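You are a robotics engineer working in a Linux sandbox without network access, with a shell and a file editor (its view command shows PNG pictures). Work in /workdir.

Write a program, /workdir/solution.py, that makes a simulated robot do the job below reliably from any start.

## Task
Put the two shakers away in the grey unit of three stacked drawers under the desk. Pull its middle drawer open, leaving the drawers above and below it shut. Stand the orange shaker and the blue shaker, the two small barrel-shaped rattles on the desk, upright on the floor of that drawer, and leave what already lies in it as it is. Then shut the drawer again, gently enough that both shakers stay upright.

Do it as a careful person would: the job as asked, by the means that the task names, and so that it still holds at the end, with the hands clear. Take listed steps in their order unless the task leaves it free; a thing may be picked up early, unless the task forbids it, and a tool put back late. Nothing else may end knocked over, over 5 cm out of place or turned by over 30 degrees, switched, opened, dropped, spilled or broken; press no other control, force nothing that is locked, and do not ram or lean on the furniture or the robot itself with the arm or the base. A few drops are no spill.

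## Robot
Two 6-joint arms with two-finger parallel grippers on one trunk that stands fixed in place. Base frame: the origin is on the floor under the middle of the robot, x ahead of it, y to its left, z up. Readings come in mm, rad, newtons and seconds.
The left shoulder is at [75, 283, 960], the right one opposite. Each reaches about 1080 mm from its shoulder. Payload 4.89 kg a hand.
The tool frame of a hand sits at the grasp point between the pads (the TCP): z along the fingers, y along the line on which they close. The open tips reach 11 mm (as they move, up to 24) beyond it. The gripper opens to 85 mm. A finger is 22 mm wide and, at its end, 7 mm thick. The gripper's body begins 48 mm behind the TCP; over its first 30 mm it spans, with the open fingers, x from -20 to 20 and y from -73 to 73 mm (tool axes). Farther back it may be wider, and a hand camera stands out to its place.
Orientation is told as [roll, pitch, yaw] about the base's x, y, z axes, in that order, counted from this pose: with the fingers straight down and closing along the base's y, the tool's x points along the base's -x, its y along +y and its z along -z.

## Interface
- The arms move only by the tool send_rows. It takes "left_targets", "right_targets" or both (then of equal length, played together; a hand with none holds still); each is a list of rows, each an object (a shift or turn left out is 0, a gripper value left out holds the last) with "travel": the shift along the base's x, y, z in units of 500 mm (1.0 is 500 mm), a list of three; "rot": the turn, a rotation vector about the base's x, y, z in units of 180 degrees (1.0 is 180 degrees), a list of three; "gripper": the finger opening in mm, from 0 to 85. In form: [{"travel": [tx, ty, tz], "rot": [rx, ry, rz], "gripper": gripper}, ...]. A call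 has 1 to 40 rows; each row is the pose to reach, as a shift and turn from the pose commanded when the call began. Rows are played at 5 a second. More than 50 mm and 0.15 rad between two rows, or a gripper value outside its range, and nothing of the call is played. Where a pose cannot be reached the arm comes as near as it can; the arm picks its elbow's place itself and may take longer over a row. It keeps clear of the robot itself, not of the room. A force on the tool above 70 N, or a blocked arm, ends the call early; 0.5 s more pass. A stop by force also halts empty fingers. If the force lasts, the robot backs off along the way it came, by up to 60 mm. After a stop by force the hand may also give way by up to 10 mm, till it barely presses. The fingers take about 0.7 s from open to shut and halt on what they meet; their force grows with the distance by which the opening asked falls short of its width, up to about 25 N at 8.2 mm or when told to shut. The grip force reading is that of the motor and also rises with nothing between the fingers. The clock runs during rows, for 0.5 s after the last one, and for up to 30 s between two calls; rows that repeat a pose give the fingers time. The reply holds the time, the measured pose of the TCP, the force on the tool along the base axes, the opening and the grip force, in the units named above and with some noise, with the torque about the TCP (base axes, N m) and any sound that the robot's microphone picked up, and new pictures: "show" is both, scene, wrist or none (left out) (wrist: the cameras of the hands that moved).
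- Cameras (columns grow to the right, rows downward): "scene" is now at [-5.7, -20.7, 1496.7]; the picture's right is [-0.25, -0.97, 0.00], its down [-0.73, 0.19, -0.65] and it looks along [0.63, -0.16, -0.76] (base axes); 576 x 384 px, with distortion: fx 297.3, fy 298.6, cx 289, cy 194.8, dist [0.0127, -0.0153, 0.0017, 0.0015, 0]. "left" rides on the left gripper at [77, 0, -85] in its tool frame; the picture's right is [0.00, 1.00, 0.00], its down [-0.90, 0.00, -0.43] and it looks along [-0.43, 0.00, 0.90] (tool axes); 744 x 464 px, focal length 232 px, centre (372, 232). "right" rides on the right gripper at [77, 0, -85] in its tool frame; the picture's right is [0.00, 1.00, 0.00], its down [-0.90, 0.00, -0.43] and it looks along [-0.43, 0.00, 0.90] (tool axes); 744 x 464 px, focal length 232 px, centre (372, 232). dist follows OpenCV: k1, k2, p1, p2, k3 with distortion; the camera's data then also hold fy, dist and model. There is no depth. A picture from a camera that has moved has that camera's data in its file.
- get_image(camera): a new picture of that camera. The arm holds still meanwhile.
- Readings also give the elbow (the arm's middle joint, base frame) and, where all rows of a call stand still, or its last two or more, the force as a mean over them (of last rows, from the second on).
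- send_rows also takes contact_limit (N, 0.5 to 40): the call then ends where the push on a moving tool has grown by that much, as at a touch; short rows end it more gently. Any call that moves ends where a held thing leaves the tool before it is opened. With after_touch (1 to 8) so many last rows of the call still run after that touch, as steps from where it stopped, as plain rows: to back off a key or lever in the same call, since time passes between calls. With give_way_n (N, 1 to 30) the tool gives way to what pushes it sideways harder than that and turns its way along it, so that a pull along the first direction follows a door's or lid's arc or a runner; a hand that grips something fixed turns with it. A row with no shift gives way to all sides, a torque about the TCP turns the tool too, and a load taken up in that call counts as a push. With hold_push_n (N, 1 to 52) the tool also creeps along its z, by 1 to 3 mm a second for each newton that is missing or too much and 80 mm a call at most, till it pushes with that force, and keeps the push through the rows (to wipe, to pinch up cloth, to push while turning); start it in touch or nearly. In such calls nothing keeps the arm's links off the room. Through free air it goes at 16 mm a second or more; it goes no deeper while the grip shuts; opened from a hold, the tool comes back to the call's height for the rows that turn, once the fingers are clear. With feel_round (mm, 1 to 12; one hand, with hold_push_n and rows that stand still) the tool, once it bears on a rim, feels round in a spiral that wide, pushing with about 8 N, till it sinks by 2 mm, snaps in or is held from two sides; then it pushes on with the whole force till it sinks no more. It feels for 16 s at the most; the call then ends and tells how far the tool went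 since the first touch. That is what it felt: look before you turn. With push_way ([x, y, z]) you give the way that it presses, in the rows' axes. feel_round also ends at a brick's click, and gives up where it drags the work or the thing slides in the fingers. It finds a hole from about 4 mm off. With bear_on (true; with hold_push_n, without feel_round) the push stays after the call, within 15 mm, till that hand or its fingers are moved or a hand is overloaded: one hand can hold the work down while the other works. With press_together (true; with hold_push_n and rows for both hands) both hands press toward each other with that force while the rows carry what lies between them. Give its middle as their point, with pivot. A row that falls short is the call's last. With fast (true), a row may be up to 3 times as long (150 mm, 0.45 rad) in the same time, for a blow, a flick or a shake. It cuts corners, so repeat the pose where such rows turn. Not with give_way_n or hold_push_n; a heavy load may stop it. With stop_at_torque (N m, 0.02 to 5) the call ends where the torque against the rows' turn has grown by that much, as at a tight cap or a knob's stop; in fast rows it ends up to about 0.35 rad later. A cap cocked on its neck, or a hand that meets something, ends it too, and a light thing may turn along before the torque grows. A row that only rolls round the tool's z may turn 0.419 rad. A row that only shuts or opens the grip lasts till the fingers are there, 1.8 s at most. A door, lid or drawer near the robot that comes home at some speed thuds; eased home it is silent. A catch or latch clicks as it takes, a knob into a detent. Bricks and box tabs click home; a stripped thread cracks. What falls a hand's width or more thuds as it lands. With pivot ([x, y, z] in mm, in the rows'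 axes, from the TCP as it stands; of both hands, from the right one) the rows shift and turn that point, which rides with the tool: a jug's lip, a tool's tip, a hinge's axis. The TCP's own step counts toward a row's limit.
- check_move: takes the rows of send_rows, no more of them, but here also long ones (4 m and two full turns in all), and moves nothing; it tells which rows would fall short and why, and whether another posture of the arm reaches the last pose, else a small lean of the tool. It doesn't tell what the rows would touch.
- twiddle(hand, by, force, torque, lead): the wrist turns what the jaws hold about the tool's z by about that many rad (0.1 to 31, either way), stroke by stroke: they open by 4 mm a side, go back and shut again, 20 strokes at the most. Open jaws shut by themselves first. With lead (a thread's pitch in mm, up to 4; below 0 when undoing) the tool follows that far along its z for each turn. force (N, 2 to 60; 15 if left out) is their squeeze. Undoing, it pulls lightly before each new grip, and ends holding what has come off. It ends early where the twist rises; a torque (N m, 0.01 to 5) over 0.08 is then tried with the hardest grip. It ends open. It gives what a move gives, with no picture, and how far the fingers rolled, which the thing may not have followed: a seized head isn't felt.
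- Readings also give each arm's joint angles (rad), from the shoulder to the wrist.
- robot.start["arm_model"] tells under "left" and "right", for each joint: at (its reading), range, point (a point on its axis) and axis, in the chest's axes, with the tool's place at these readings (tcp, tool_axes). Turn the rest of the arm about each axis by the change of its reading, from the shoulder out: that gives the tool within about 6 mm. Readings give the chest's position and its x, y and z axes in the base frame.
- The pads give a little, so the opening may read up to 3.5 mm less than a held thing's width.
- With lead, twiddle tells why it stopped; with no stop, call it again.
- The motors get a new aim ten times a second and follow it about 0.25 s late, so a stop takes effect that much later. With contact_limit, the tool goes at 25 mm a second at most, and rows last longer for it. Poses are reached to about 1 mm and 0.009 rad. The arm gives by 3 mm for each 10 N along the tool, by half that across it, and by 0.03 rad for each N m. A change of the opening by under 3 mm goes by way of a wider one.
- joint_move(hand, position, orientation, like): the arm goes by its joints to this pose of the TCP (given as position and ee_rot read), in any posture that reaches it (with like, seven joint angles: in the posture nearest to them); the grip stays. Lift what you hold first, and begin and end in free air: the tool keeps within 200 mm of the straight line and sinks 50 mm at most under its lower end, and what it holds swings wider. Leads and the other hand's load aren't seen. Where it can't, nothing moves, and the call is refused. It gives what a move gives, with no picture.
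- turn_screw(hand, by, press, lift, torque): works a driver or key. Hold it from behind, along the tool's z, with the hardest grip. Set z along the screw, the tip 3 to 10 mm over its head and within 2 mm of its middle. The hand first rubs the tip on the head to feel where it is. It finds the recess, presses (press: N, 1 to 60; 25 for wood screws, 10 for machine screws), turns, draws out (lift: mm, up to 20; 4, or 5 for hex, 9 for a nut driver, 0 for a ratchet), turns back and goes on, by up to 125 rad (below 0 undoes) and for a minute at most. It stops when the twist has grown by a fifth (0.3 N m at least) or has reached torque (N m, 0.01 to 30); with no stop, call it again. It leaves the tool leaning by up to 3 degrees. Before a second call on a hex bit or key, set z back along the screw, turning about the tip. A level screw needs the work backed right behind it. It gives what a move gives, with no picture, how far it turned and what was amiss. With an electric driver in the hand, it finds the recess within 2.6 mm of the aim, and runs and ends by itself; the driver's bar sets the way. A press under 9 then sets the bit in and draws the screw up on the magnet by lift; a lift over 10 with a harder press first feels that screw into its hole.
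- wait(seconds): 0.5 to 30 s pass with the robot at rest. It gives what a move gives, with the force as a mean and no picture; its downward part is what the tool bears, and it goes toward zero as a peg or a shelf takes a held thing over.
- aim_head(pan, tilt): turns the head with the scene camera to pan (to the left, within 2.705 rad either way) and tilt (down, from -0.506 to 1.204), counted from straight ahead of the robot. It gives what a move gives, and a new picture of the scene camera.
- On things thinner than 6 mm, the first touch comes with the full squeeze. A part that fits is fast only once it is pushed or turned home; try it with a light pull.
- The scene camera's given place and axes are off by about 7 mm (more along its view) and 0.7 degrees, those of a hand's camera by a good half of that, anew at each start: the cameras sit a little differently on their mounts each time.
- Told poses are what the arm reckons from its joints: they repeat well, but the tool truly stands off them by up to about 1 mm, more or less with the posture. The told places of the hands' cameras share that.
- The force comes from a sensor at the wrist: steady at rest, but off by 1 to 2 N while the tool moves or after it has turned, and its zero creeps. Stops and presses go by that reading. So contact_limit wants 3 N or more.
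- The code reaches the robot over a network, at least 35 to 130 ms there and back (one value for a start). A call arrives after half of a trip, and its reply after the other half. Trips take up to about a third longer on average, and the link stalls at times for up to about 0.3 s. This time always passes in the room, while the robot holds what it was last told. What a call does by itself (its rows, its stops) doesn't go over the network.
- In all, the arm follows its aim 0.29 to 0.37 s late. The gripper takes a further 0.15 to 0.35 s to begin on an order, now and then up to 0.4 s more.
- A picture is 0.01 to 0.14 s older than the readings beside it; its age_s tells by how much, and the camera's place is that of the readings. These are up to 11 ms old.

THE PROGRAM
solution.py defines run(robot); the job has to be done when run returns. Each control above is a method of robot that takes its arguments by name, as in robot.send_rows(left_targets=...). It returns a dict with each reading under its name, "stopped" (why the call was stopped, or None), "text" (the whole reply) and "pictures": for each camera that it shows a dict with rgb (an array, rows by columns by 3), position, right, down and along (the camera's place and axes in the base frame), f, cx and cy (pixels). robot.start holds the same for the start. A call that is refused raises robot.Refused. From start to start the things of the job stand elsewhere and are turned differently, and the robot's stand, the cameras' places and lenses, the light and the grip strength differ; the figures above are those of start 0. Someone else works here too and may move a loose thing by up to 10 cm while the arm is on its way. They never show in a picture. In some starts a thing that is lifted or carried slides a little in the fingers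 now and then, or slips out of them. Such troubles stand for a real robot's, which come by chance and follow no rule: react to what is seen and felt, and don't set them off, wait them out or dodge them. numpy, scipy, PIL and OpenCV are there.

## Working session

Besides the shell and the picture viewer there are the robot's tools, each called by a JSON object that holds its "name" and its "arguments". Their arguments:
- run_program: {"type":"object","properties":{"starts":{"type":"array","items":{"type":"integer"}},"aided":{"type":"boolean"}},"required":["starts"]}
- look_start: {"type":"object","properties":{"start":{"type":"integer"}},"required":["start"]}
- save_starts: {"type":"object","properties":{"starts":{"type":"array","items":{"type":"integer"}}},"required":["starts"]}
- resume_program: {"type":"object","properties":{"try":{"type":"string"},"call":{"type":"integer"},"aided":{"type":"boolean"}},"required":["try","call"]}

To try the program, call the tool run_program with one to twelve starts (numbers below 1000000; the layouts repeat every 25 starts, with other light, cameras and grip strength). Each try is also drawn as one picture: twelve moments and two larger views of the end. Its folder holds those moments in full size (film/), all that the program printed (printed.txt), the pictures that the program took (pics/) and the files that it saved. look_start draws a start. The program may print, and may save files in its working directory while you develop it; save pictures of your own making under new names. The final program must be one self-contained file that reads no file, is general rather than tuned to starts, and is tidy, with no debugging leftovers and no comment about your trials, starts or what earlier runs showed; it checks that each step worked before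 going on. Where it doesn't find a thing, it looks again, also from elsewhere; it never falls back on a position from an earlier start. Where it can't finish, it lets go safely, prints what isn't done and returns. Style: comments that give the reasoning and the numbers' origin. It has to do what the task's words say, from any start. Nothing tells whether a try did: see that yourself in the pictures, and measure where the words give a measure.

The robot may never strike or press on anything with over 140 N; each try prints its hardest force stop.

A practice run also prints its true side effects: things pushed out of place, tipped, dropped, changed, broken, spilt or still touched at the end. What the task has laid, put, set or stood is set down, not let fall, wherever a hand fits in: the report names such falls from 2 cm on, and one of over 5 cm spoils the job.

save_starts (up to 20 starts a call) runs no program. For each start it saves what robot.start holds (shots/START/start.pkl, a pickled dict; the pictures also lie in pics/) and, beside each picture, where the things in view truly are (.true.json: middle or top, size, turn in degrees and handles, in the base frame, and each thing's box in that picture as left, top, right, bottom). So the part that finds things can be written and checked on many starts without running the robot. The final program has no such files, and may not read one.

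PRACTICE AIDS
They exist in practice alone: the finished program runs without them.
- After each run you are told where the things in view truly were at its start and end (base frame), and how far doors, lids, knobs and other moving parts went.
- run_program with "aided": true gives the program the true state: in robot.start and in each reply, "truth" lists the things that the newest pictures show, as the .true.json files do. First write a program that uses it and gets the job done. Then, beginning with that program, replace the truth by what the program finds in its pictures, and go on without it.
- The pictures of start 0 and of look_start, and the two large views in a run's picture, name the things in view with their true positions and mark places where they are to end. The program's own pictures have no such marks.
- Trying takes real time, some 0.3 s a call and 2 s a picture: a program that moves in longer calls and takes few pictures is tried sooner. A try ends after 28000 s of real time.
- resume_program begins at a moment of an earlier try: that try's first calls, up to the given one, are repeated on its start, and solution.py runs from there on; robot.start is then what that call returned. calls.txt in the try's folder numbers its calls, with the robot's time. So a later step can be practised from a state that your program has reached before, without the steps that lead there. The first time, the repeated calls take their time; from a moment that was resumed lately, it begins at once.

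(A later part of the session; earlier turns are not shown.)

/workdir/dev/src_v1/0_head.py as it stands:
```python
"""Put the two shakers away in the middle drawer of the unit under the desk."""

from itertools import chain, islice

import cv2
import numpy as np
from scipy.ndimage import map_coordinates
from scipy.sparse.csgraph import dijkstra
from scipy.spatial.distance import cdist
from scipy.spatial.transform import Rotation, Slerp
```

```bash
        # The pads give, so the opening reads up to 3.5 mm less than the width.
        return -5 < self.driver.opening(hand) - width < 4

    def open_drawer(self):
        driver, room = self.driver, self.room
        *self.bar, pull = bar_grip(driver)
        for _ in range(3):
            hand = self.take_bar()
            shut = self.bar[1]
            # Slowly out of the catch; after that the hand gives way to follow the runners.
            if room.pulled > 20 or not driver.move_to(hand, shut - 20 * room.inward, step=5):
                driver.move_to(hand, shut - pull * room.inward, step=20, give_way_n=5)
            position, axes = driver.pose(hand)
            room.pulled = max(0.0, (shut - position) @ room.inward)
            held = self.holds(hand, 2 * BAR_RADIUS)
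            note('pulled', room.to_unit(position) - room.to_unit(shut), driver.force(hand))
            if held and room.pulled > 200:
                # The way that the hand went tells the unit's direction better than a picture.
                room.place(*room.origin[:2], np.arctan2(*(shut - position)[1::-1]))
                self.bar = (hand, np.r_[shut[:2], position[2]], axes)
            self.leave_bar()
            if held and room.pulled > pull - 25:
                return
        raise Failed("the middle drawer does not come out far enough")

    def shut_drawer(self):
        driver, room = self.driver, self.room
        for _ in range(3):
            hand = self.take_bar()
            shut, home = self.bar[1], False
            # 80 mm a second, reached gradually, is far from tipping a shaker (3.5 m/s2); the last
            # 25 mm, where the catch takes, go at 15 mm a second and end at the first firm touch.
            if room.pulled < 30 or not driver.move_to(hand, shut - 25 * room.inward, step=16, give_way_n=5):
                home = driver.move_to(hand, shut + 12 * room.inward, step=3, contact_limit=10)
            room.pulled = max(0.0, (shut - driver.pose(hand)[0]) @ room.inward)
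            note('shut', room.pulled, bool(home))
            self.leave_bar()
            # Touch and sight must both put it where it began, as far as they can tell: 5 mm.
            if home and room.pulled < 5 and self.bar_offset() - room.pulled > -5:
                room.pulled = 0.0
                return
        raise Failed("the middle drawer does not shut")

    # ------------------------------------------------------------ the shakers

    def plan(self, name):
        shaker = self.room.shakers[name]
        if shaker.upright and shaker.level == DESK_TOP:
            return plan_transfer(self.driver, name)
        return plan_righting(self.driver, name) or (None if shaker.stands else plan_nudge(self.driver, name))

    def approach(self, name, move):
        """Bring the hand to the start of the move, looking twice on the way in. False if that is off."""
        driver, room, hand = self.driver, self.room, move.hand
        planned, start, axes = room.shakers[name], move.positions[0].copy(), move.frames[0]
        self.make_way(hand)
        driver.travel(hand, joints_for(hand, start - HOVER * axes[:, 2], axes), move.opening)
        for back in (HOVER / 2, 0):
            # Someone may have moved it by up to 100 mm meanwhile.
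            seen = self.look_for(driver.look(hand), name, planned.level, 130 if back else 40)
            shaker = room.shakers[name]
            shift = shaker.centre - planned.centre
            note('near', back, shift, shaker.axis @ planned.axis)
            if not seen or np.linalg.norm(shift) > 12 or shaker.axis @ planned.axis < 0.98:
                break
            # Fingertips that are to press on it stop 5 mm short.
            goal = start + shift - (back if move.opening else max(back, 5)) * axes[:, 2]
            touched = driver.move_to(hand, goal, axes, step=15, contact_limit=6)
            missing = np.linalg.norm(driver.pose(hand)[0] - goal)
            if touched and (back or missing > 8):
                note('TOUCH', missing)
                break
        else:
            # The move begins where the hand has got to, and joins the planned one on the way.
            fading = np.linspace(1, 0, len(move.positions)) ** 4
            move.positions += np.outer(fading, driver.pose(hand)[0] - start)
            return True
        driver.move_to(hand, start - HOVER * axes[:, 2], step=20)
        return False

    def nudge(self, name, move):
        """Press lightly on the lying shaker and roll it."""
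        driver, hand = self.driver, move.hand
        stroke = (move.positions[-1] - move.positions[0]) * [1, 1, 0]
        if driver.move_by(hand, 12 * move.frames[0][:, 2], step=3, contact_limit=3):
            driver.move_by(hand, stroke, step=2, hold_push_n=4)
        driver.move_by(hand, -HOVER * move.frames[0][:, 2], step=20)

    def carry(self, name, move):
        """Grip the shaker, take it along the move and set it down at its end, or where it is safe."""
        driver, room, hand = self.driver, self.room, move.hand
        driver.set_opening(hand, 0)
        if not self.holds(hand, 2 * SHAKER_RADIUS):
            note('MISSED')
            driver.set_opening(hand, move.opening)
            driver.move_by(hand, -HOVER * move.frames[0][:, 2], step=20)
            return
        self.placed.discard(name)
        u, height = room.to_unit(move.positions)[:, 0], move.positions[:, 2]
        lifted = np.argmax(height > min(height[0] + LOW_RISE, height.max()) - 1)
        # It may slide down unseen, so the last 55 mm are left to the sense of touch.
        last = np.flatnonzero(height >= min(height[-1] + 55, height.max() - 1))[-1]
        legs = [(0, last, 30)]
        if height[0] > UNIT_TOP > height[-1]:
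            # The grip is checked at the desk's edge, against a picture of it as it was taken.
            gate = np.flatnonzero(u > min(u[0], GATE) - 1)[-1]
            gripped = find_slide(driver.look(hand), name, driver.pose(hand)[0])
            legs = [(0, gate, 30), (gate, last, 45)]
        for first, end, step in legs:
            stopped = driver.follow(hand, move.part(first, end), step)
            if not self.holds(hand, 2 * SHAKER_RADIUS):
                note('LOST', stopped, room.to_unit(driver.pose(hand)[0]))
                self.forget(name)
                return driver.withdraw(hand, name)
            if stopped:
                here = np.argmin(np.linalg.norm(move.positions - driver.pose(hand)[0], axis=1))
                if here > lifted:
                    driver.follow(hand, move.part(here, lifted), step=20)
                return self.set_down(name, move, 0)
            if end < last and self.regrips:
                score, slide = find_slide(driver.look(hand), name, driver.pose(hand)[0])
                note('slide', gripped, score, slide)
                if abs(slide - gripped[1]) > 5 or score < 0.6 * gripped[0]:
                    self.regrips -= 1
                    return self.set_down(name, move, 0)
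        self.set_down(name, move, -1)

    def set_down(self, name, move, index):
        """Lower the shaker till it rests, which is due at the height of this pose of the move."""
        driver, hand, height = self.driver, move.hand, move.positions[index, 2]
        for _ in range(4):
            before = driver.pose(hand)[0]
            touched = driver.move_to(hand, np.r_[before[:2], height - 15], step=5, contact_limit=4)
            position, axes = driver.pose(hand)
            note('down', position[2] - height, bool(touched))
            # An early touch may be the sensor's noise: it counts if the next try gets no further.
            if not touched or position[2] < height + 4 or before[2] - position[2] < 3:
                break
        if self.holds(hand, 2 * SHAKER_RADIUS):
            shaker, turn = self.room.shakers[name], axes @ move.frames[0].T
            centre = np.r_[position[:2], height] + turn @ (shaker.centre - move.positions[0])
            self.room.shakers[name] = Shaker(centre, turn @ shaker.axis)
            if touched:
                self.placed.add(name)
        else:
            note('LOST low')
            self.forget(name)
        driver.set_opening(hand, min(move.opening, RELEASE_OPENING))
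        driver.withdraw(hand, name)

    def advance(self, name):
        """Take a shaker one step nearer to its place. False if no step can be found."""
        if name in self.unsure:
            self.read_label(name)
        for _ in range(3):
            if self.stowed(name):
                break
            move = self.plan(name)
            if not move:
                return False
            if self.approach(name, move):
                (self.carry if move.opening else self.nudge)(name, move)
                break
        return True

    def stow_shakers(self):
        """Look, move one shaker and look again, till both stand in the drawer or nothing helps."""
        fruitless = Counter()
        for _ in range(24):
            self.survey_drawer()
            left = [name for name in SHAKERS if not self.stowed(name) and fruitless[name] < 2]
            if not left:
                return
            # One that has fallen into the drawer comes first, while there is most room for it.
            name = min(left, key=lambda name: (fruitless[name], not self.in_drawer(name)))
            if not self.in_drawer(name):
                self.survey_desk(name)
            if name not in self.room.shakers or not self.advance(name):
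                fruitless[name] += 1

    def let_go(self):
        """After a step has broken off: set down what is held, and leave the bar."""
        for hand in HANDS:
            if self.holds(hand, 2 * SHAKER_RADIUS):
                position = self.driver.pose(hand)[0]
                level = DESK_TOP if self.room.to_unit(position)[0] > DESK_EDGE and position[2] > DESK_TOP else DRAWER_FLOOR
                self.driver.move_to(hand, np.r_[position[:2], level + 25], step=5, contact_limit=4)
                self.driver.set_opening(hand, NARROW_OPENING)
                self.driver.move_by(hand, 70 * UP, step=15)
            elif self.bar and hand == self.bar[0] and self.holds(hand, 2 * BAR_RADIUS):
                self.leave_bar()

    def clear_hands(self):
        for hand in HANDS:
            self.driver.travel(hand, rest_joints(hand))


def run(robot):
    job, undone = Job(robot), []

    def attempt(*steps):
        try:
            for step in steps:
                step()
        except (Failed, robot.Refused) as trouble:
            undone.append(str(trouble))
            note(_tb.format_exc())
            if step != job.let_go:
                attempt(job.let_go)

    attempt(job.locate_unit, job.open_drawer, job.stow_shakers)
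    undone += [f"the {name} shaker does not stand in the drawer" for name in SHAKERS
               if not (job.room and job.stowed(name))]
    if job.room and job.room.pulled:
        attempt(job.shut_drawer)
        if job.room.pulled:
            undone.append("the middle drawer is still open")
    if job.room:
        attempt(job.clear_hands)
    print("Not done: " + "; ".join(undone) if undone else "Both shakers stand in the middle drawer, and it is shut.")
E
python3 - <<'E'
p='/workdir/dev/src/f_plan.py'; s=open(p).read()
s=s.replace('def viewpoint(driver, points, eyes, hands):','def viewpoint(driver, points, eyes):').replace('def bar_grip(driver, hands=tuple(HANDS)):','def bar_grip(driver):').replace('for hand in hands:','for hand in HANDS:')
open(p,'w').write(s)
E
sh build.sh dbg.py; python3 -m pyflakes ../solution.py 2>&1 | head
```

```text
1553 ../solution.py
python3.13: No module named pyflakes
```

```bash
cd /workdir/dev; ls; wc -l src/*.py; cat src/0_head.py src/a_arm.py
```

```text
aided_job.py
build.sh
data.py
dbg.py
e1.py
kin.py
lib.py
lib0.py
offline.py
runlog.py
s1.py
sheet.py
src
src_v1
t_bar.py
t_bar2.py
t_cal.py
t_col.py
t_draw.py
t_floor.py
t_held.py
t_lab.py
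t_moved.py
t_sep.py
t_shk.py
tr.sh
util.py
x_swivel.py
   12 src/0_head.py
  122 src/a_arm.py
  161 src/b_room.py
  159 src/c_move.py
  136 src/d_view.py
  145 src/e_shaker.py
  354 src/f_plan.py
  431 src/g_job.py
 1520 total
"""Put the two shakers away in the middle drawer of the unit under the desk."""

from collections import Counter
from itertools import chain, islice

import cv2
import numpy as np
from scipy.ndimage import map_coordinates
from scipy.sparse.csgraph import dijkstra
from scipy.spatial.distance import cdist
from scipy.spatial.transform import Rotation, Slerp

UP = np.array([0.0, 0.0, 1.0])
HANDS = {"left": 1.0, "right": -1.0}


class Failed(Exception):
    """A step did not work; the message says what is wrong."""


def unit(v):
    v = np.asarray(v, float)
    return v / np.linalg.norm(v, axis=-1, keepdims=True)


def dot(a, b):
    return (a * b).sum(-1)


def turned(axis, angle):
    """Rotation matrices about one axis, for one angle or for many."""
    return Rotation.from_rotvec(np.multiply.outer(angle, axis)).as_matrix()


def tool_axes(z, y):
    """The tool frame (as columns) with the fingers along z that close along y."""
    z = unit(z)
    y = unit(y - z * dot(y, z)[..., None])
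    return np.stack([np.cross(y, z), y, z], -1)


# ---------------------------------------------------------------- the arms
# The lengths (mm) and ranges (rad) are those of robot.start["arm_model"], with the joints
# turned back to zero. The right arm is the left one's mirror image. The robot keeps itself
# clear of its own body only, so the program needs this model to keep it clear of the room.

MOUNT = np.array([60.0, 420.0, 960.0])
UPPER_ARM, FOREARM, WRIST_SIDE, WRIST_LINK, HAND_LENGTH = 425.0, 392.0, 134.0, 100.0, 242.0
# The wrist's bend is kept between 0 and pi, as the arms start: both ends are singular.
JOINT_LOW = np.array([-2.967, -1.658, 0.035, -1.152, 0.15, -3.054])
JOINT_HIGH = np.array([2.967, 1.955, 2.862, 4.765, np.pi - 0.15, 3.054])
# What counts as a comfortable distance from each joint's limit. The elbow wants most,
# because near the straight arm a few mm use up much of its angle.
JOINT_SLACK = np.array([0.2, 0.1, 0.35, 0.15, 0.3, 0.12])
FINGERS_DOWN = np.diag([-1.0, 1.0, -1.0])


def arm_plane(pan):
    """The outward direction in the arm's plane, and the plane's normal."""
    c, s = np.cos(pan), np.sin(pan)
    return np.stack([c, -s, 0 * c], -1), np.stack([s, c, 0 * c], -1)


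def joints_for(hand, position, axes):
    """Inverse kinematics, elbow up. Out of reach gives a straight elbow, below its range."""
    mirror = np.array([1.0, HANDS[hand], 1.0])
    tcp, z, x = np.broadcast_arrays(position * mirror - MOUNT, axes[..., 2] * mirror,
                                    axes[..., 0] * mirror)
    wrist = tcp - HAND_LENGTH * z
    radius = np.maximum(np.hypot(wrist[..., 0], wrist[..., 1]), WRIST_SIDE)
    pan = -np.arctan2(wrist[..., 1], wrist[..., 0]) - np.arcsin(WRIST_SIDE / radius)
    out, normal = arm_plane(pan)
    bend = np.arccos(np.clip(-dot(z, normal), -1, 1))
    link = unit(np.cross(z, normal) + 1e-9 * out)
    roll = np.arctan2(dot(np.cross(z, link), x), -dot(link, x))
    reach = wrist - WRIST_LINK * link
    r, h = dot(reach, out), reach[..., 2]
    cosine = (r * r + h * h - UPPER_ARM ** 2 - FOREARM ** 2) / (2 * UPPER_ARM * FOREARM)
    elbow = np.arccos(np.clip(cosine, -1, 1))
    lift = np.arctan2(r, h) - np.arctan2(FOREARM * np.sin(elbow), UPPER_ARM + FOREARM * np.cos(elbow))
    pitch = lift + elbow - np.arctan2(-link[..., 2], dot(link, out))
    wrap = (JOINT_LOW[3] + JOINT_HIGH[3]) / 2 - np.pi
    return np.stack([pan, lift, elbow, (pitch - wrap) % (2 * np.pi) + wrap, bend, roll], -1)


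def skeleton(hand, q):
    """Forward kinematics: the joints' places, the arm plane's normal and the tool's pose."""
    out, normal = arm_plane(q[..., 0])
    lift, elbow, pitch, bend, roll = (q[..., i, None] for i in range(1, 6))
    shoulder = MOUNT + 0 * out
    middle = shoulder + UPPER_ARM * (np.sin(lift) * out + np.cos(lift) * UP)
    end = middle + FOREARM * (np.sin(lift + elbow) * out + np.cos(lift + elbow) * UP)
    link = np.cos(lift + elbow - pitch) * out - np.sin(lift + elbow - pitch) * UP
    wrist = end - WRIST_SIDE * normal + WRIST_LINK * link
    z = -normal * np.cos(bend) - np.cross(link, normal) * np.sin(bend)
    x = -link * np.cos(roll) + np.cross(z, link) * np.sin(roll)
    mirror = np.array([1.0, HANDS[hand], 1.0])
    shoulder, middle, end, wrist, normal, z, x = (
        v * mirror for v in (shoulder, middle, end, wrist, normal, z, x))
    axes = np.stack([x, np.cross(z, x), z], -1)
    return shoulder, middle, end, wrist, normal, wrist + HAND_LENGTH * z, axes


def tool_pose(hand, q):
    return skeleton(hand, q)[-2:]


def joint_ease(q):
    """1 or more where every joint is comfortably inside its range, below 0 outside it."""
    return (np.minimum(q - JOINT_LOW, JOINT_HIGH - q) / JOINT_SLACK).min(-1)


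def arm_balls(hand, q, opening):
    """The arm wrapped in balls: (centres, radii) of the arm, the hand and the fingertips."""
    shoulder, middle, end, wrist, normal, tcp, axes = skeleton(hand, q)
    inner = end - WRIST_SIDE * normal
    # Tubes as (from, to, radius, balls); the upper arm runs 138 mm beside the arm's plane.
    tubes = [(shoulder - 138 * normal, middle - 138 * normal, 54, 7),
             (middle - 20 * normal, middle - 147 * normal, 58, 3),
             (middle - 7 * normal, end - 7 * normal, 41, 10),
             (end + 13 * normal, inner, 43, 4),
             (inner, wrist + 0.1 * (wrist - inner), 43, 3),
             (wrist - 20 * axes[..., 2], wrist + 80 * axes[..., 2], 43, 3)]
    centres = np.stack([a + (b - a) * t for a, b, _, n in tubes for t in np.linspace(0, 1, n)], -2)
    radii = np.array([r for _, _, r, n in tubes for _ in range(n)], float)
    # x, y, z in the tool frame and radius: the gripper's body, its linkage, the camera.
    half = opening / 2
    body = np.array([(0, 0, -125, 42), (0, 0, -95, 42), (82, 0, -96, 33), (50, 0, -120, 25)]
                    + [(0, y, -66, 24) for y in (-50, -25, 0, 25, 50)]
                    + [(0, s * (half + 17), -36, 17) for s in (-1, 1)], float)
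    tips = np.array([(0, s * (half + 3), z, 12) for s in (-1, 1) for z in (-12, 9)], float)
    to_base = np.swapaxes(axes, -1, -2)
    return [(centres, radii)] + [(tcp[..., None, :] + b[:, :3] @ to_base, b[:, 3]) for b in (body, tips)]
```

```bash
cd /workdir/dev; cat src/b_room.py
```

```text
# ---------------------------------------------------------------- the furniture
# Sizes (mm) of the drawer unit, the desk and the shakers, triangulated from hand-camera
# pictures. They are told in the unit's frame: its origin is on the floor under the middle of
# the shut handles, u runs into the unit, v to the left, z up. Where that frame lies is found
# anew each time.

BAR_HEIGHTS = (162.0, 368.0, 518.0)
BAR_LENGTH, BAR_RADIUS = 170.0, 6.0
FRONT = 38.0                    # the drawer fronts, behind the bars
UNIT_HALF_WIDTH, UNIT_TOP = 210.0, 605.0
DRAWER_FLOOR = 312.0
DRAWER_INSIDE = (70.0, 482.0, 164.0)    # u from, u to (when shut) and half the width
DESK_TOP, DESK_EDGE, DESK_END = 750.0, -32.0, -380.0
SHAKER_HEIGHT, SHAKER_RADIUS = 90.0, 21.0
CELL = 2.0                      # of the map of the drawer's floor
GOOD_GAP = 25.0                 # clearance that covers the cameras' and this model's errors


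def box_gap(points, low, high):
    """Signed distance from points to a box."""
    d = np.maximum(np.asarray(low) - points, points - np.asarray(high))
    return np.linalg.norm(np.maximum(d, 0), axis=-1) + np.minimum(d.max(-1), 0)


def ball_gap(a, b):
    """The least gap between two sets of (centres, radii)."""
    d = np.linalg.norm(a[0][..., :, None, :] - b[0][..., None, :, :], axis=-1)
    return (d - a[1][:, None] - b[1]).min((-1, -2))


class Shaker:
    """Where a shaker is: its middle, and its axis from foot to cap."""

    def __init__(self, centre, axis=UP):
        self.centre, self.axis = np.array(centre, float), unit(axis)

    @property
    def stands(self):
        """On either end."""
        return abs(self.axis[2]) > 0.9

    @property
    def upright(self):
        return self.axis[2] > 0.9

    @property
    def level(self):
        """The height of what it rests on: the desk's top or the drawer's floor."""
        return DESK_TOP if self.centre[2] > UNIT_TOP else DRAWER_FLOOR

    def balls(self):
        reach = SHAKER_HEIGHT / 2 - SHAKER_RADIUS
        return self.centre + np.outer([-reach, 0, reach], self.axis), np.full(3, SHAKER_RADIUS + 2)


class Room:
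    """The unit's frame, the drawer's travel, and the clearance of an arm from everything."""

    def __init__(self, x, y, yaw):
        self.place(x, y, yaw)
        self.pulled = 0.0
        self.shakers = {}
        front, back, half = DRAWER_INSIDE
        self.free = np.zeros((int((back - front) / CELL), int(2 * half / CELL)), bool)

    def place(self, x, y, yaw):
        self.origin, self.yaw, self.axes = np.array([x, y, 0.0]), yaw, turned(UP, yaw)
        self.inward, self.leftward = self.axes[:, 0], self.axes[:, 1]

    def to_base(self, point):
        return self.origin + np.asarray(point, float) @ self.axes.T

    def to_unit(self, point):
        return (point - self.origin) @ self.axes

    def floor_corner(self):
        """Where the map of the drawer's floor begins, as (u, v)."""
        return np.array([DRAWER_INSIDE[0] - self.pulled, -DRAWER_INSIDE[2]])

    def clearance(self, points, level, skip):
        """How far, seen from above, points are from whatever is on the desk or in the drawer."""
        local = self.to_unit(points)[..., :2]
        if level == DESK_TOP:
            # The strip in which the shakers are kept is free; its edge counts as a thing.
            room = -box_gap(local, (DESK_EDGE + 30, DESK_END + 30), (265, 380))
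        else:
            distances = CELL * cv2.distanceTransform(np.pad(self.free, 1).astype(np.uint8), cv2.DIST_L2, 5)
            room = map_coordinates(distances, np.moveaxis((local - self.floor_corner()) / CELL + 1, -1, 0), order=1)
        for name, shaker in self.shakers.items():
            if name != skip and shaker.level == level:
                # With 20 mm more for the fingers, which must not brush it.
                apart = np.linalg.norm((points[..., None, :] - shaker.balls()[0])[..., :2], axis=-1)
                room = np.minimum(room, apart.min(-1) - SHAKER_RADIUS - 20)
        return room

    def solid_boxes(self):
        half, out = DRAWER_INSIDE[2], self.pulled
        back = DRAWER_INSIDE[1] - out
        return [((DESK_EDGE, DESK_END, DESK_TOP - 40), (900, 3000, DESK_TOP)),
                ((FRONT, -UNIT_HALF_WIDTH, 457), (600, UNIT_HALF_WIDTH, UNIT_TOP)),     # the top drawer
                ((FRONT, -UNIT_HALF_WIDTH, 0), (600, UNIT_HALF_WIDTH, DRAWER_FLOOR)),   # the bottom one
                ((FRONT, -UNIT_HALF_WIDTH, 0), (600, -half, UNIT_TOP)),                 # the unit's sides
                ((FRONT, half, 0), (600, UNIT_HALF_WIDTH, UNIT_TOP)),
                ((min(back, FRONT + 80), -half, 0), (600, half, UNIT_TOP)),
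                ((-6, -BAR_LENGTH / 2, BAR_HEIGHTS[2] - 6), (FRONT, BAR_LENGTH / 2, BAR_HEIGHTS[2] + 6)),
                ((-3000, -3000, 0), (3000, -980, 3000)),                        # the side wall
                # The middle drawer: its front, the three walls that come out, and its floor.
                ((FRONT - out, -UNIT_HALF_WIDTH, 280), (57 - out, UNIT_HALF_WIDTH, 457)),
                ((57 - out, -half - 12, 280), (DRAWER_INSIDE[0] - out, half + 12, 430)),
                ((57 - out, -half - 12, 280), (FRONT + 20, -half, 430)),
                ((57 - out, half, 280), (FRONT + 20, half + 12, 430)),
                ((57 - out, -half, 280), (FRONT + 20, half, DRAWER_FLOOR))]

    def cluttered_boxes(self):
        """Space left to other things. Only the fingertips, guided by sight, go in there."""
        half, out = DRAWER_INSIDE[2], self.pulled
        return [((310, DESK_END, DESK_TOP), (900, 3000, DESK_TOP + 115)),       # low equipment
                ((440, DESK_END, DESK_TOP), (900, 3000, 1400)),                 # bottles, screens
                ((280, 600, DESK_TOP), (900, 3000, 1200)),                      # a microphone
                ((57 - out, -half, 280), (600, half, DRAWER_FLOOR + 22)),       # the drawer's contents
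                ((-6 - out, -BAR_LENGTH / 2, BAR_HEIGHTS[1] - 6), (FRONT - out, BAR_LENGTH / 2, BAR_HEIGHTS[1] + 6))]

    def held_gap(self, centres, skip):
        """The least clearance of a carried shaker, given the centres of its balls."""
        local = self.to_unit(centres)
        gaps = [box_gap(local, *box).min() for box in self.solid_boxes() + self.cluttered_boxes()]
        gaps += [cdist(centres.reshape(-1, 3), shaker.balls()[0]).min() - SHAKER_RADIUS
                 for name, shaker in self.shakers.items() if name != skip]
        return min(gaps) - SHAKER_RADIUS

    def gap(self, hand, q, opening, other, skip=None):
        """The least clearance of the arm at the joint angles q (one set or many).

        other holds the other arm's balls; skip names a shaker that the hand is to touch."""
        arm, body, tips = arm_balls(hand, q, opening)
        centres = np.concatenate([arm[0], body[0], tips[0]], -2)
        radii = np.concatenate([arm[1], body[1], tips[1]])
        local, blunt = self.to_unit(centres), len(radii) - len(tips[1])
        gaps = np.min([box_gap(local, *box) for box in self.solid_boxes()], 0) - radii
        # The fingertips are placed by sight to a few mm, so they need less room than the arm.
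        gaps[..., blunt:] += 15
        clutter = np.min([box_gap(local[..., :blunt, :], *box) for box in self.cluttered_boxes()], 0)
        found = [gaps.min(-1), (clutter - radii[:blunt]).min(-1), ball_gap((centres, radii), other) - 15]
        # The robot's own beam, column and head, which the first balls of the upper arm adjoin.
        free = centres[..., 2:, :]
        trunk = np.minimum(box_gap(free, (-120, -555, 750), (175, 555, 800)),
                           np.hypot(free[..., 0], free[..., 1]) - np.where(free[..., 2] < 800, 90, 70))
        found.append((trunk - radii[2:]).min(-1))
        # The hand against its own upper arm, elbow and forearm (the first 18 balls).
        found.append(ball_gap((centres[..., len(arm[1]):, :], radii[len(arm[1]):]),
                              (arm[0][..., :18, :], arm[1][:18])))
        if skip is None:
            # An arm that is only passing keeps above the shakers, wherever they may be by now.
            above = box_gap(local, (DESK_EDGE, DESK_END, DESK_TOP), (900, 3000, DESK_TOP + SHAKER_HEIGHT))
            found.append((above - radii).min(-1) + 10)
        for name, shaker in self.shakers.items():
            if name != skip:
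                found.append(ball_gap((centres, radii), shaker.balls()) + 10)
        return np.min(found, 0)
```

```bash
cd /workdir/dev; cat src/c_move.py src/d_view.py
```

```text
# ---------------------------------------------------------------- moving

def other_hand(hand):
    return "right" if hand == "left" else "left"


def straight(start, end, spacing=5.0):
    """Closely spaced poses from one (position, axes) to another."""
    turn = Rotation.from_matrix(end[1] @ start[1].T).as_rotvec()
    count = 2 + int(max(np.linalg.norm(end[0] - start[0]), 300 * np.linalg.norm(turn)) / spacing)
    t = np.linspace(0, 1, count)[:, None]
    return start[0] + t * (end[0] - start[0]), Rotation.from_rotvec(t * turn).as_matrix() @ start[1]


def joint_line(a, b, spacing=0.02):
    return np.linspace(a, b, 2 + int(np.abs(b - a).max() / spacing))


class Driver:
    """The robot with its latest readings, and moves that keep clear of the room."""

    def __init__(self, robot):
        self.robot, self.now, self.room = robot, dict(robot.start), None
        self.random = np.random.default_rng(0)
        self.shifts = {hand: [] for hand in HANDS}
        for hand in HANDS:
            self.view_of(hand, robot.start["pictures"][hand])

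    def call(self, control, **arguments):
        reply = getattr(self.robot, control)(**arguments)
        self.now.update(reply)
        return reply

    def view_of(self, hand, picture):
        """The first pictures that show the fingers wide open also serve to place that camera."""
        if self.opening(hand) > 84 and len(self.shifts[hand]) < 5:
            contrast, shift = camera_shift(View(picture), *self.pose(hand))
            if contrast > 0.65:
                self.shifts[hand].append(shift)
        return View(picture, np.median(self.shifts[hand] or np.zeros((1, 3)), 0))

    def look(self, hand):
        return self.view_of(hand, self.call("get_image", camera=hand)["pictures"][hand])

    def pose(self, hand):
        turn = Rotation.from_euler("xyz", self.now[hand + "_ee_rot"]).as_matrix()
        return np.array(self.now[hand + "_position"], float), turn @ FINGERS_DOWN

    def joints(self, hand):
        # The readings list seven angles; the third stands for a joint that this arm lacks.
        return np.delete(np.array(self.now[hand + "_joint angles"], float), 2)

    def opening(self, hand):
        return self.now[hand + "_width"]

    def force(self, hand):
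        return np.array(self.now[hand + "_contact_force"], float)

    def ease(self, hand, q, opening=85.0, skip=None, other_q=None):
        """How comfortable joint angles are: 1 or more is ample, 0 is at a limit or in touch."""
        other = other_hand(hand)
        parts = arm_balls(other, self.joints(other) if other_q is None else other_q, 85.0)
        balls = [np.concatenate(column) for column in zip(*parts)]
        flat = q.reshape(-1, 6)
        ease = joint_ease(flat)
        inside = np.flatnonzero(ease > 0)
        for some in np.array_split(inside, 1 + len(inside) // 500):
            if len(some):
                gap = self.room.gap(hand, flat[some], opening, balls, skip)
                ease[some] = np.minimum(ease[some], gap / GOOD_GAP)
        return ease.reshape(q.shape[:-1])

    def set_opening(self, hand, opening):
        return self.call("send_rows", **{hand + "_targets": [{"gripper": float(opening)}]})

    def follow(self, hand, path, step=40.0, opening=None, **options):
        """Play closely spaced poses at about step mm a row. Returns why it stopped, or None."""
        positions, axes = path
        shifts = np.linalg.norm(np.diff(positions, axis=0), axis=1)
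        turns = Rotation.from_matrix(axes[1:] @ np.swapaxes(axes[:-1], 1, 2)).magnitude()
        # Up to 45 mm and 0.12 rad a row stay under the limits of 50 mm and 0.15 rad.
        rows_used = np.r_[0, np.cumsum(np.maximum(shifts / step, turns / 0.12) + 1e-9)]
        # Speed up and slow down over two rows, so that nothing held or carried is jolted.
        speeds = np.ones(int(rows_used[-1]) + 3)
        speeds[[1, -2]], speeds[[0, -1]] = 0.7, 0.3
        marks = np.minimum(np.cumsum(speeds) / speeds.sum() * rows_used[-1], rows_used[-1])
        places = np.stack([np.interp(marks, rows_used, c) for c in positions.T], 1)
        frames = Slerp(rows_used, Rotation.from_matrix(axes))(marks).as_matrix()
        for some in np.array_split(np.arange(len(marks)), 1 + (len(marks) - 1) // 40):
            position, frame = self.pose(hand)
            rows = [{"travel": ((places[i] - position) / 500).tolist(),
                     "rot": (Rotation.from_matrix(frames[i] @ frame.T).as_rotvec() / np.pi).tolist()}
                    for i in some]
            if opening is not None:
                rows[0]["gripper"] = float(opening)
            stopped = self.call("send_rows", **{hand + "_targets": rows}, **options)["stopped"]
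            if stopped:
                return stopped
        return None

    def move_to(self, hand, position, axes=None, **options):
        start = self.pose(hand)
        return self.follow(hand, straight(start, (position, start[1] if axes is None else axes)), **options)

    def move_by(self, hand, shift, **options):
        return self.move_to(hand, self.pose(hand)[0] + shift, **options)

    def withdraw(self, hand, skip):
        """Take the hand up and away from the shaker named skip, by a straight way that is clear."""
        position, axes = self.pose(hand)
        rise = 150 if position[2] < UNIT_TOP else 70

        def worst(shift):
            q = joints_for(hand, *straight((position, axes), (position + shift, axes), 10))
            return min(0.2, self.ease(hand, q[1:], self.opening(hand), skip).min())

        self.move_by(hand, max([rise * UP, 70 * UP, -100 * axes[:, 2]], key=worst), step=25)

    def route(self, hand, goal, opening):
        """Joint angles from here to the goal, by way of random clear postures where needed."""
        start = self.joints(hand)
        ends = self.ease(hand, np.array([start, goal]), opening)
        for wanted in (1.5, 1.0, 0.6, 0.3):
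            nodes = start + (goal - start) * self.random.uniform(0, 1, (400, 1))
            nodes += self.random.normal(0, 1, nodes.shape) * self.random.uniform(0.1, 0.6, (400, 1))
            nodes = np.vstack([start, goal, nodes[self.ease(hand, nodes, opening) > wanted][:150]])
            # The joints near the shoulder sweep most, so their turns cost most.
            lengths = cdist(*[nodes * [3, 3, 2.5, 1.2, 1, 0.5]] * 2) + 0.05
            checked = set()
            for _ in range(300):
                before = dijkstra(lengths, indices=1, return_predecessors=True)[1]
                stops = [0]
                while stops[-1] > 1 or stops == [0]:
                    stops.append(before[stops[-1]])
                if stops[-1] != 1:
                    break
                for a, b in sorted(set(zip(stops, stops[1:])) - checked):
                    line = joint_line(nodes[a], nodes[b], 0.03)
                    # Close to a tight start or goal, no more room is asked than there is.
                    need = np.min([np.full(len(line), wanted)]
                                  + [ends[i] - 0.1 + 2 * np.abs(line - nodes[i]).max(1) for i in (0, 1)], 0)
                    if (self.ease(hand, line, opening) < need).any():
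                        lengths[a, b] = lengths[b, a] = np.inf
                        break
                    checked.add((a, b))
                else:
                    return np.vstack([joint_line(nodes[a], nodes[b]) for a, b in zip(stops, stops[1:])])
        raise Failed(f"no clear way for the {hand} arm")

    def travel(self, hand, goal, opening=85.0):
        """Take the empty hand through free air to these joint angles."""
        if np.abs(goal - self.joints(hand)).max() < 0.01:
            return
        way = self.route(hand, goal, max(opening, self.opening(hand)))
        stopped = self.follow(hand, tool_pose(hand, way), opening=opening)
        if stopped or np.linalg.norm(self.pose(hand)[0] - tool_pose(hand, goal)[0]) > 15:
            raise Failed(f"the {hand} arm did not arrive ({stopped or 'fell short'})")


# ---------------------------------------------------------------- pictures

# The hand camera's place and its axes (right, down, along, as columns) in the tool frame.
CAMERA_AT = np.array([77.0, 0.0, -85.0])
CAMERA_AXES = np.array([[0.0, 1.0, 0.0], [-0.902, 0.0, -0.431], [-0.431, 0.0, 0.902]]).T
FINGER_ROW = 268        # the fingers show in a hand camera's picture from this row down


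def lattice(*ranges):
    """All combinations of the values, as rows."""
    return np.stack(np.meshgrid(*ranges, indexing="ij"), -1).reshape(-1, len(ranges))


def climb(score, start, steps, rounds, width=1):
    """(score, parameters) at the nearest peak: a grid search that halves its steps."""
    offsets = lattice(*[np.arange(-width, width + 1)] * len(steps)) * steps
    best = np.array(start, float)
    for _ in range(rounds):
        for _ in range(6):
            scores = score(best + offsets)
            step = offsets[np.argmax(scores)]
            best += step
            if not step.any():
                break
        offsets = offsets / 2
    return scores.max(), best


class View:
    """A picture with its camera's geometry; shift corrects its place, in the camera's axes."""

    def __init__(self, picture, shift=(0.0, 0.0, 0.0)):
        self.axes = np.array([picture["right"], picture["down"], picture["along"]], float).T
        self.position = np.array(picture["position"], float) + self.axes @ shift
        self.focal = np.array([picture["f"], picture.get("fy", picture["f"])])
        self.centre = np.array([picture["cx"], picture["cy"]])
        self.dist = picture.get("dist")
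        # In logarithms a change of light adds the same everywhere; the 8 tames dark grain.
        self.log = np.log(cv2.GaussianBlur(picture["rgb"].astype(np.float32), (0, 0), 0.7) + 8)
        self.light = self.log.mean(-1)

    def project(self, points):
        """Pixels (column, row) of points in the base frame; far outside for those behind."""
        local = (points - self.position) @ self.axes
        xy = local[..., :2] / np.maximum(local[..., 2:], 1.0)
        if self.dist is not None:
            k1, k2, p1, p2, k3 = self.dist
            r = np.minimum(dot(xy, xy), 3.0)[..., None]
            xy = xy * (1 + r * (k1 + r * (k2 + r * k3)) + 2 * (xy @ [p2, p1])[..., None]) + r * [p2, p1]
        return np.where(local[..., 2:] > 1.0, xy * self.focal + self.centre, -1e4)

    def sample(self, image, points, outside=0.0):
        """The values of a one-channel image of this view where the points show."""
        pixels = self.project(points)
        return map_coordinates(image, [pixels[..., 1], pixels[..., 0]], order=1, cval=outside)

    def pixel_size(self, point):
        """The mm that one pixel spans at this point."""
        return max(50.0, (point - self.position) @ self.axes[:, 2]) / self.focal[0]


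def camera_shift(view, position, axes):
    """(contrast, shift): how far a hand camera sits from its told place, in its own axes.

    Each fingertip shows the camera a pale flank of known size. Fitting the two flanks takes
    out the mount's error of several mm, which is most of the error near the fingers."""
    y, z = np.array([44.5, 50.0]), np.array([-26.0, 10.0])      # with the fingers wide open
    along, across = np.linspace(*z, 10)[1:-1], np.linspace(*y, 5)[1:-1]
    edge = np.vstack([lattice([11], y[:1], along), lattice([11], y[1:], along),
                      lattice([11], across, z[:1]), lattice([11], across, z[1:])])
    inward = np.repeat([[0, 1, 0], [0, -1, 0], [0, 0, 1], [0, 0, -1]], [8, 8, 3, 3], 0)
    edge, inward = (np.vstack([a, a * [1, -1, 1]]) @ axes.T for a in (edge, inward))

    def contrast(shifts, reach):
        points = position + edge - (shifts @ view.axes.T)[:, None]
        step = view.sample(view.light, points + reach * inward) - view.sample(view.light, points - reach * inward)
        # The inner edge borders the dark pad. The others may border anything, even white.
        step = np.where(np.arange(len(edge)) % 22 < 8, step, 0.7 * np.abs(step))
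        return np.clip(step, -0.3, 0.3).mean(1) / 0.3

    shifts = lattice(np.arange(-10.0, 11), np.arange(-10.0, 11), np.arange(-15.0, 16, 1.5))
    start = shifts[np.argmax(contrast(shifts, 1.0))]
    return climb(lambda shifts: contrast(shifts, 0.7), start, [0.5, 0.5, 0.5], 2)


# ---------------------------------------------------------------- seeing the drawer unit

def bar_scores(view, poses, height, count):
    """For rows of (x, y, yaw), up to 1: how well a bar there matches a bright streak."""
    middle = np.c_[poses[:, :2], np.full(len(poses), height)]
    along = np.c_[-np.sin(poses[:, 2]), np.cos(poses[:, 2]), np.zeros(len(poses))]
    across = unit(np.cross(along, middle - view.position))
    pixel, half = view.pixel_size(middle.mean(0)), BAR_LENGTH / 2

    def streak(lengths):
        points = middle[:, None] + lengths[:, None] * along[:, None]
        a, b, c, d = (view.sample(view.light, points + width * across[:, None], 6.0)
                      for width in (-1.8, 1.8, -BAR_RADIUS - 1.5 * pixel, BAR_RADIUS + 1.5 * pixel))
        # The polished bar's core is some 7 mm wide and at least half as bright again as the front.
        return np.clip((np.minimum((a + b) / 2, 5.6) - np.maximum(c, d)) / 0.5, 0, 1).mean(1)

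    beyond = np.outer([-1, 1], half + pixel + np.array([0, 6, 12])).ravel()
    return streak(np.linspace(pixel - half, half - pixel, count)) - 0.3 * streak(beyond)


def find_unit(view, middle, reach, yaws):
    """(score, (x, y, yaw)) of three bars above each other, within reach of the point middle."""
    pixel = view.pixel_size(np.r_[middle[:2], BAR_HEIGHTS[1]])
    # The yaws are only worth trying where all three heights show something thin and bright.
    size = 2 * int(2 + 2 * BAR_RADIUS / pixel) + 1
    thin = cv2.morphologyEx(view.light, cv2.MORPH_TOPHAT, np.ones((size, size), np.uint8))
    thin = cv2.dilate(thin, np.ones((3, 3), np.uint8))
    offsets = np.arange(-reach, reach, max(4.0, 1.4 * pixel))
    places = middle[:2] + lattice(offsets, offsets)
    hint = np.min([view.sample(thin, np.c_[places, np.full(len(places), z)]) for z in BAR_HEIGHTS], 0)
    places = places[np.argsort(-hint)[:800]]
    poses = np.c_[np.repeat(places, len(yaws), 0), np.tile(yaws, len(places))]

    def score(poses, count):
        each = np.array([bar_scores(view, poses, z, count) for z in BAR_HEIGHTS])
        return (each.mean(0) + each.min(0)) / 2

    starts = poses[np.argsort(-score(poses, 8))[:6]]
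    return max((climb(lambda poses: score(poses, 30), start, [pixel, pixel, 0.03], 4) for start in starts),
               key=lambda found: found[0])


def find_bar(view, room, reach):
    """(score, u): how far the middle bar stands from where the room has it, seen from close."""
    shifts = np.arange(-reach, reach, 0.5)
    places = room.to_base([-room.pulled, 0, 0]) + np.outer(shifts, room.inward)
    scores = bar_scores(view, np.c_[places[:, :2], np.full(len(shifts), room.yaw)], BAR_HEIGHTS[1], 30)
    # The peak is flat-topped, so its middle is surer than its highest point.
    weights = np.maximum(scores - 0.5 * scores.max(), 0) * (np.abs(shifts - shifts[np.argmax(scores)]) < 12)
    return scores.max(), (weights @ shifts) / (weights.sum() + 1e-9)
```

```bash
cd /workdir/dev; cat src/e_shaker.py
```

```text
# ---------------------------------------------------------------- seeing the shakers

BAND, BEVEL = 15.0, 5.0     # half the height of the dark band; the radius of the rounded ends
# On which side of the axis each point of a shaker's outline lies.
OUTLINE_SIDES = np.r_[np.repeat([-1, 1], 6), np.tile(np.sign(np.arange(-3, 4)), 3), np.repeat([1, -1], 7)]


def tint(view, name):
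    """How much more orange, or more blue, each pixel is than grey is in the room's warm light.

    Grey things lie near 0 (they get warmer with shade), a shaker at 0.3 to 0.8. Orange is
    told by green against blue, because the reddish floor has little of that."""
    red, green, blue = np.moveaxis(view.log, -1, 0)
    if name == "orange":
        return green - blue + 0.08 * view.light - 0.6
    return blue - red - 0.15 * view.light + 1.16


def outlines(eye, centres, axes):
    """Where shakers' coloured parts end as seen from eye: points, outward normals, lengths."""
    towards = eye - centres
    axes = axes * np.where(dot(towards, axes) < 0, -1, 1)[:, None]       # towards the eye's end
    aside = towards - axes * dot(towards, axes)[:, None] + 1e-6
    limb = np.arccos(np.minimum(SHAKER_RADIUS / np.linalg.norm(aside, axis=1, keepdims=True), 0.999))
    # Both flanks, both borders of the band, the far end's near arc and the near end's far arc.
    counts, end = [12, 7, 7, 7, 14], SHAKER_HEIGHT / 2 - BEVEL
    angle = np.hstack([limb * np.repeat([-1, 1], 6), limb * np.tile(np.linspace(-0.8, 0.8, 7), 3),
                       limb + (2 * np.pi - 2 * limb) * np.linspace(0.04, 0.96, 14)])[..., None]
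    height = np.r_[np.tile([-33, -26, -19, 19, 26, 33], 2), np.repeat([BAND, -BAND, -end, end], counts[1:])]
    bevel, sign = np.repeat([[0, 0, 0, BEVEL, BEVEL], [1, 1, -1, 1, 1]], counts, 1)[..., None]
    axes, front = axes[:, None], unit(aside)[:, None]
    radial = np.cos(angle) * front + np.sin(angle) * np.cross(axes, front)
    points = centres[:, None] + height[:, None] * axes + (SHAKER_RADIUS - bevel) * radial
    pieces = np.cross(axes, radial) * SHAKER_RADIUS * np.repeat(
        np.hstack([limb, 2 * limb / 7, (np.pi - limb) / 7]), [12, 21, 14], 1)[..., None]
    pieces[:, :12] = 7 * axes * np.repeat([-1, 1], 6)[:, None]
    rays = eye - points
    seen = sign * np.cross(pieces, rays) / dot(rays, rays)[..., None]
    return points + bevel * unit(seen), unit(seen), np.linalg.norm(seen, axis=-1)


def fit_shaker(view, name, pose_of, starts, steps):
    """(score, Shaker) that best fits the picture; the score is 1 where all of the outline shows.

    pose_of turns rows of parameters into (middles, axes); starts are rows worth trying."""
    shade = tint(view, name)
    centres, axes = pose_of(starts)
    pixel = view.pixel_size(centres.mean(0))

    def match(rows, reach):
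        points, normals, lengths = outlines(view.position, *pose_of(rows))
        inner = view.sample(shade, points - reach * normals)
        step = np.clip(inner - view.sample(shade, points + reach * normals, 9.0), -0.1, 0.4) / 0.4
        return step * np.clip(inner / 0.2, 0, 1) * lengths, lengths.sum(1)

    def merit(rows, reach):
        # Seen end-on, half a shaker passes for a whole one: so more outline counts for more.
        shown, whole = match(rows, reach)
        return shown.sum(1) / whole ** 0.3

    hint = np.max([view.sample(shade, centres + h * axes) for h in (-30, 30)], 0)
    starts = starts[hint >= min(0.12, hint.max())]
    merits = np.concatenate([merit(rows, 5.0) for rows in np.array_split(starts, 1 + len(starts) // 2000)])
    found = []
    for _ in range(4):
        rows = starts[np.argmax(merits)]
        merits[(np.abs(starts - rows) < 2.5 * np.array(steps)).all(1)] = -1
        # A wide reach across the outline draws the fit in; a narrow one makes it exact.
        for reach, scale in ((max(3.0, 1.2 * pixel), 0.5), (max(1.0, 1.2 * pixel), 0.15)):
            rows = climb(lambda rows: merit(rows, reach), rows, scale * np.array(steps), 2)[1]
        found.append(rows)
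    # The corner of a brown packet matches one flank and one end: so the worse side counts.
    shown, whole = match(np.array(found), max(2.0, 1.5 * pixel))
    scores = (shown.sum(1) - np.abs(shown @ OUTLINE_SIDES)) / whole
    best = np.argmax(scores * whole ** 0.7)
    return scores[best], Shaker(*(a[best] for a in pose_of(np.array(found))))


def find_shaker(view, name, room, low, high, level):
    """(score, Shaker) standing or lying at this level, between the corners low and high (u, v)."""
    def standing(rows):
        centres = room.to_base(np.c_[rows, np.full(len(rows), level + SHAKER_HEIGHT / 2)])
        return centres, UP + 0 * centres

    def lying(rows):
        centres = room.to_base(np.c_[rows[:, :2], np.full(len(rows), level + SHAKER_RADIUS)])
        return centres, turned(UP, rows[:, 2])[..., 0]

    headings = np.arange(0, np.pi, np.pi / 12)
    fits = [fit_shaker(view, name, standing, lattice(*map(np.arange, low, high, [6.0, 6.0])), [6.0, 6.0]),
            fit_shaker(view, name, lying, lattice(*map(np.arange, low, high, [8.0, 8.0]), headings), [8.0, 8.0, 0.25])]
    # A lying shaker shows its flanks squarely and scores higher, and so do things that mimic it.
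    fits[1] = (fits[1][0] - 0.12, fits[1][1])
    note('fit', name, *[(round(float(f[0]), 2), room.to_unit(f[1].centre).round().tolist()) for f in fits])
    return max(fits, key=lambda fit: fit[0])


def find_slide(view, name, position):
    """(score, mm) by which an upright shaker has slid down from its grip at position."""
    def sunk(rows):
        return position - (GRIP_RISE + rows) * UP, UP + 0 * rows

    score, shaker = fit_shaker(view, name, sunk, lattice(np.arange(-12.0, 60, 4)), [4.0])
    return score, position[2] - GRIP_RISE - shaker.centre[2]


def label_sense(view, shaker):
    """Above 0 where the label says that the shaker's axis points to its cap, below 0 if not.

    The two ends are alike. But the label's upper word is some 6 mm longer at each end than
    its lower one, and this returns by how many mm the line nearer the axis' head is longer."""
    towards = view.position - shaker.centre
    front = unit(towards - (towards @ shaker.axis) * shaker.axis)
    heights, around = np.arange(-22.0, 23), turned(shaker.axis, np.arange(-22, 23) / SHAKER_RADIUS) @ front
    light = view.sample(view.light, shaker.centre + heights[:, None, None] * shaker.axis + SHAKER_RADIUS * around)
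    # Print is bright and short along the axis, unlike the gloss and the coloured parts.
    ink = cv2.morphologyEx(light, cv2.MORPH_TOPHAT, np.ones((13, 1), np.uint8)) > 0.3
    ink = cv2.morphologyEx(ink.astype(np.uint8), cv2.MORPH_CLOSE, np.ones((1, 4), np.uint8))
    return float(np.subtract(*(ink[np.abs(heights - line) <= 2].any(0).sum() for line in (7, -7))))


# ---------------------------------------------------------------- seeing what is free

def map_floor(view, room):
    """Enter into the room's map which parts of the drawer's floor this view shows free or taken.

    The white cable and plug differ from the pale floor only by their thin dark outlines, which
    are darker than both their sides, as the edge of a shadow is not."""
    cells = room.floor_corner() + CELL * lattice(*map(np.arange, room.free.shape))
    points = room.to_base(np.c_[cells, np.full(len(cells), DRAWER_FLOOR)])
    pixels = view.project(points)
    shown = ((pixels > 2) & (pixels < [view.light.shape[1] - 3, FINGER_ROW])).all(1) & (cells[:, 0] < FRONT)
    rays = unit(points - view.position)
    for shaker in room.shakers.values():
        for centre in shaker.balls()[0]:
            shown &= np.linalg.norm(np.cross(rays, centre - view.position), axis=1) > SHAKER_RADIUS + 12
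    if not shown.any():
        return
    pale = np.median(view.sample(view.light, points[shown]))
    creases = cv2.morphologyEx(view.light, cv2.MORPH_BLACKHAT, np.ones((5, 5), np.uint8))
    # Grain reaches 0.03 and an outline 0.1 or more; no shadow is three times darker than the floor.
    taken = (creases > 0.055) | (view.light < pale - 1.1) | (tint(view, "orange") > 0.25)
    taken = cv2.dilate(taken.astype(np.float32), np.ones((2, 2), np.uint8))
    room.free.flat[shown] = view.sample(taken, points[shown]) < 0.5
```

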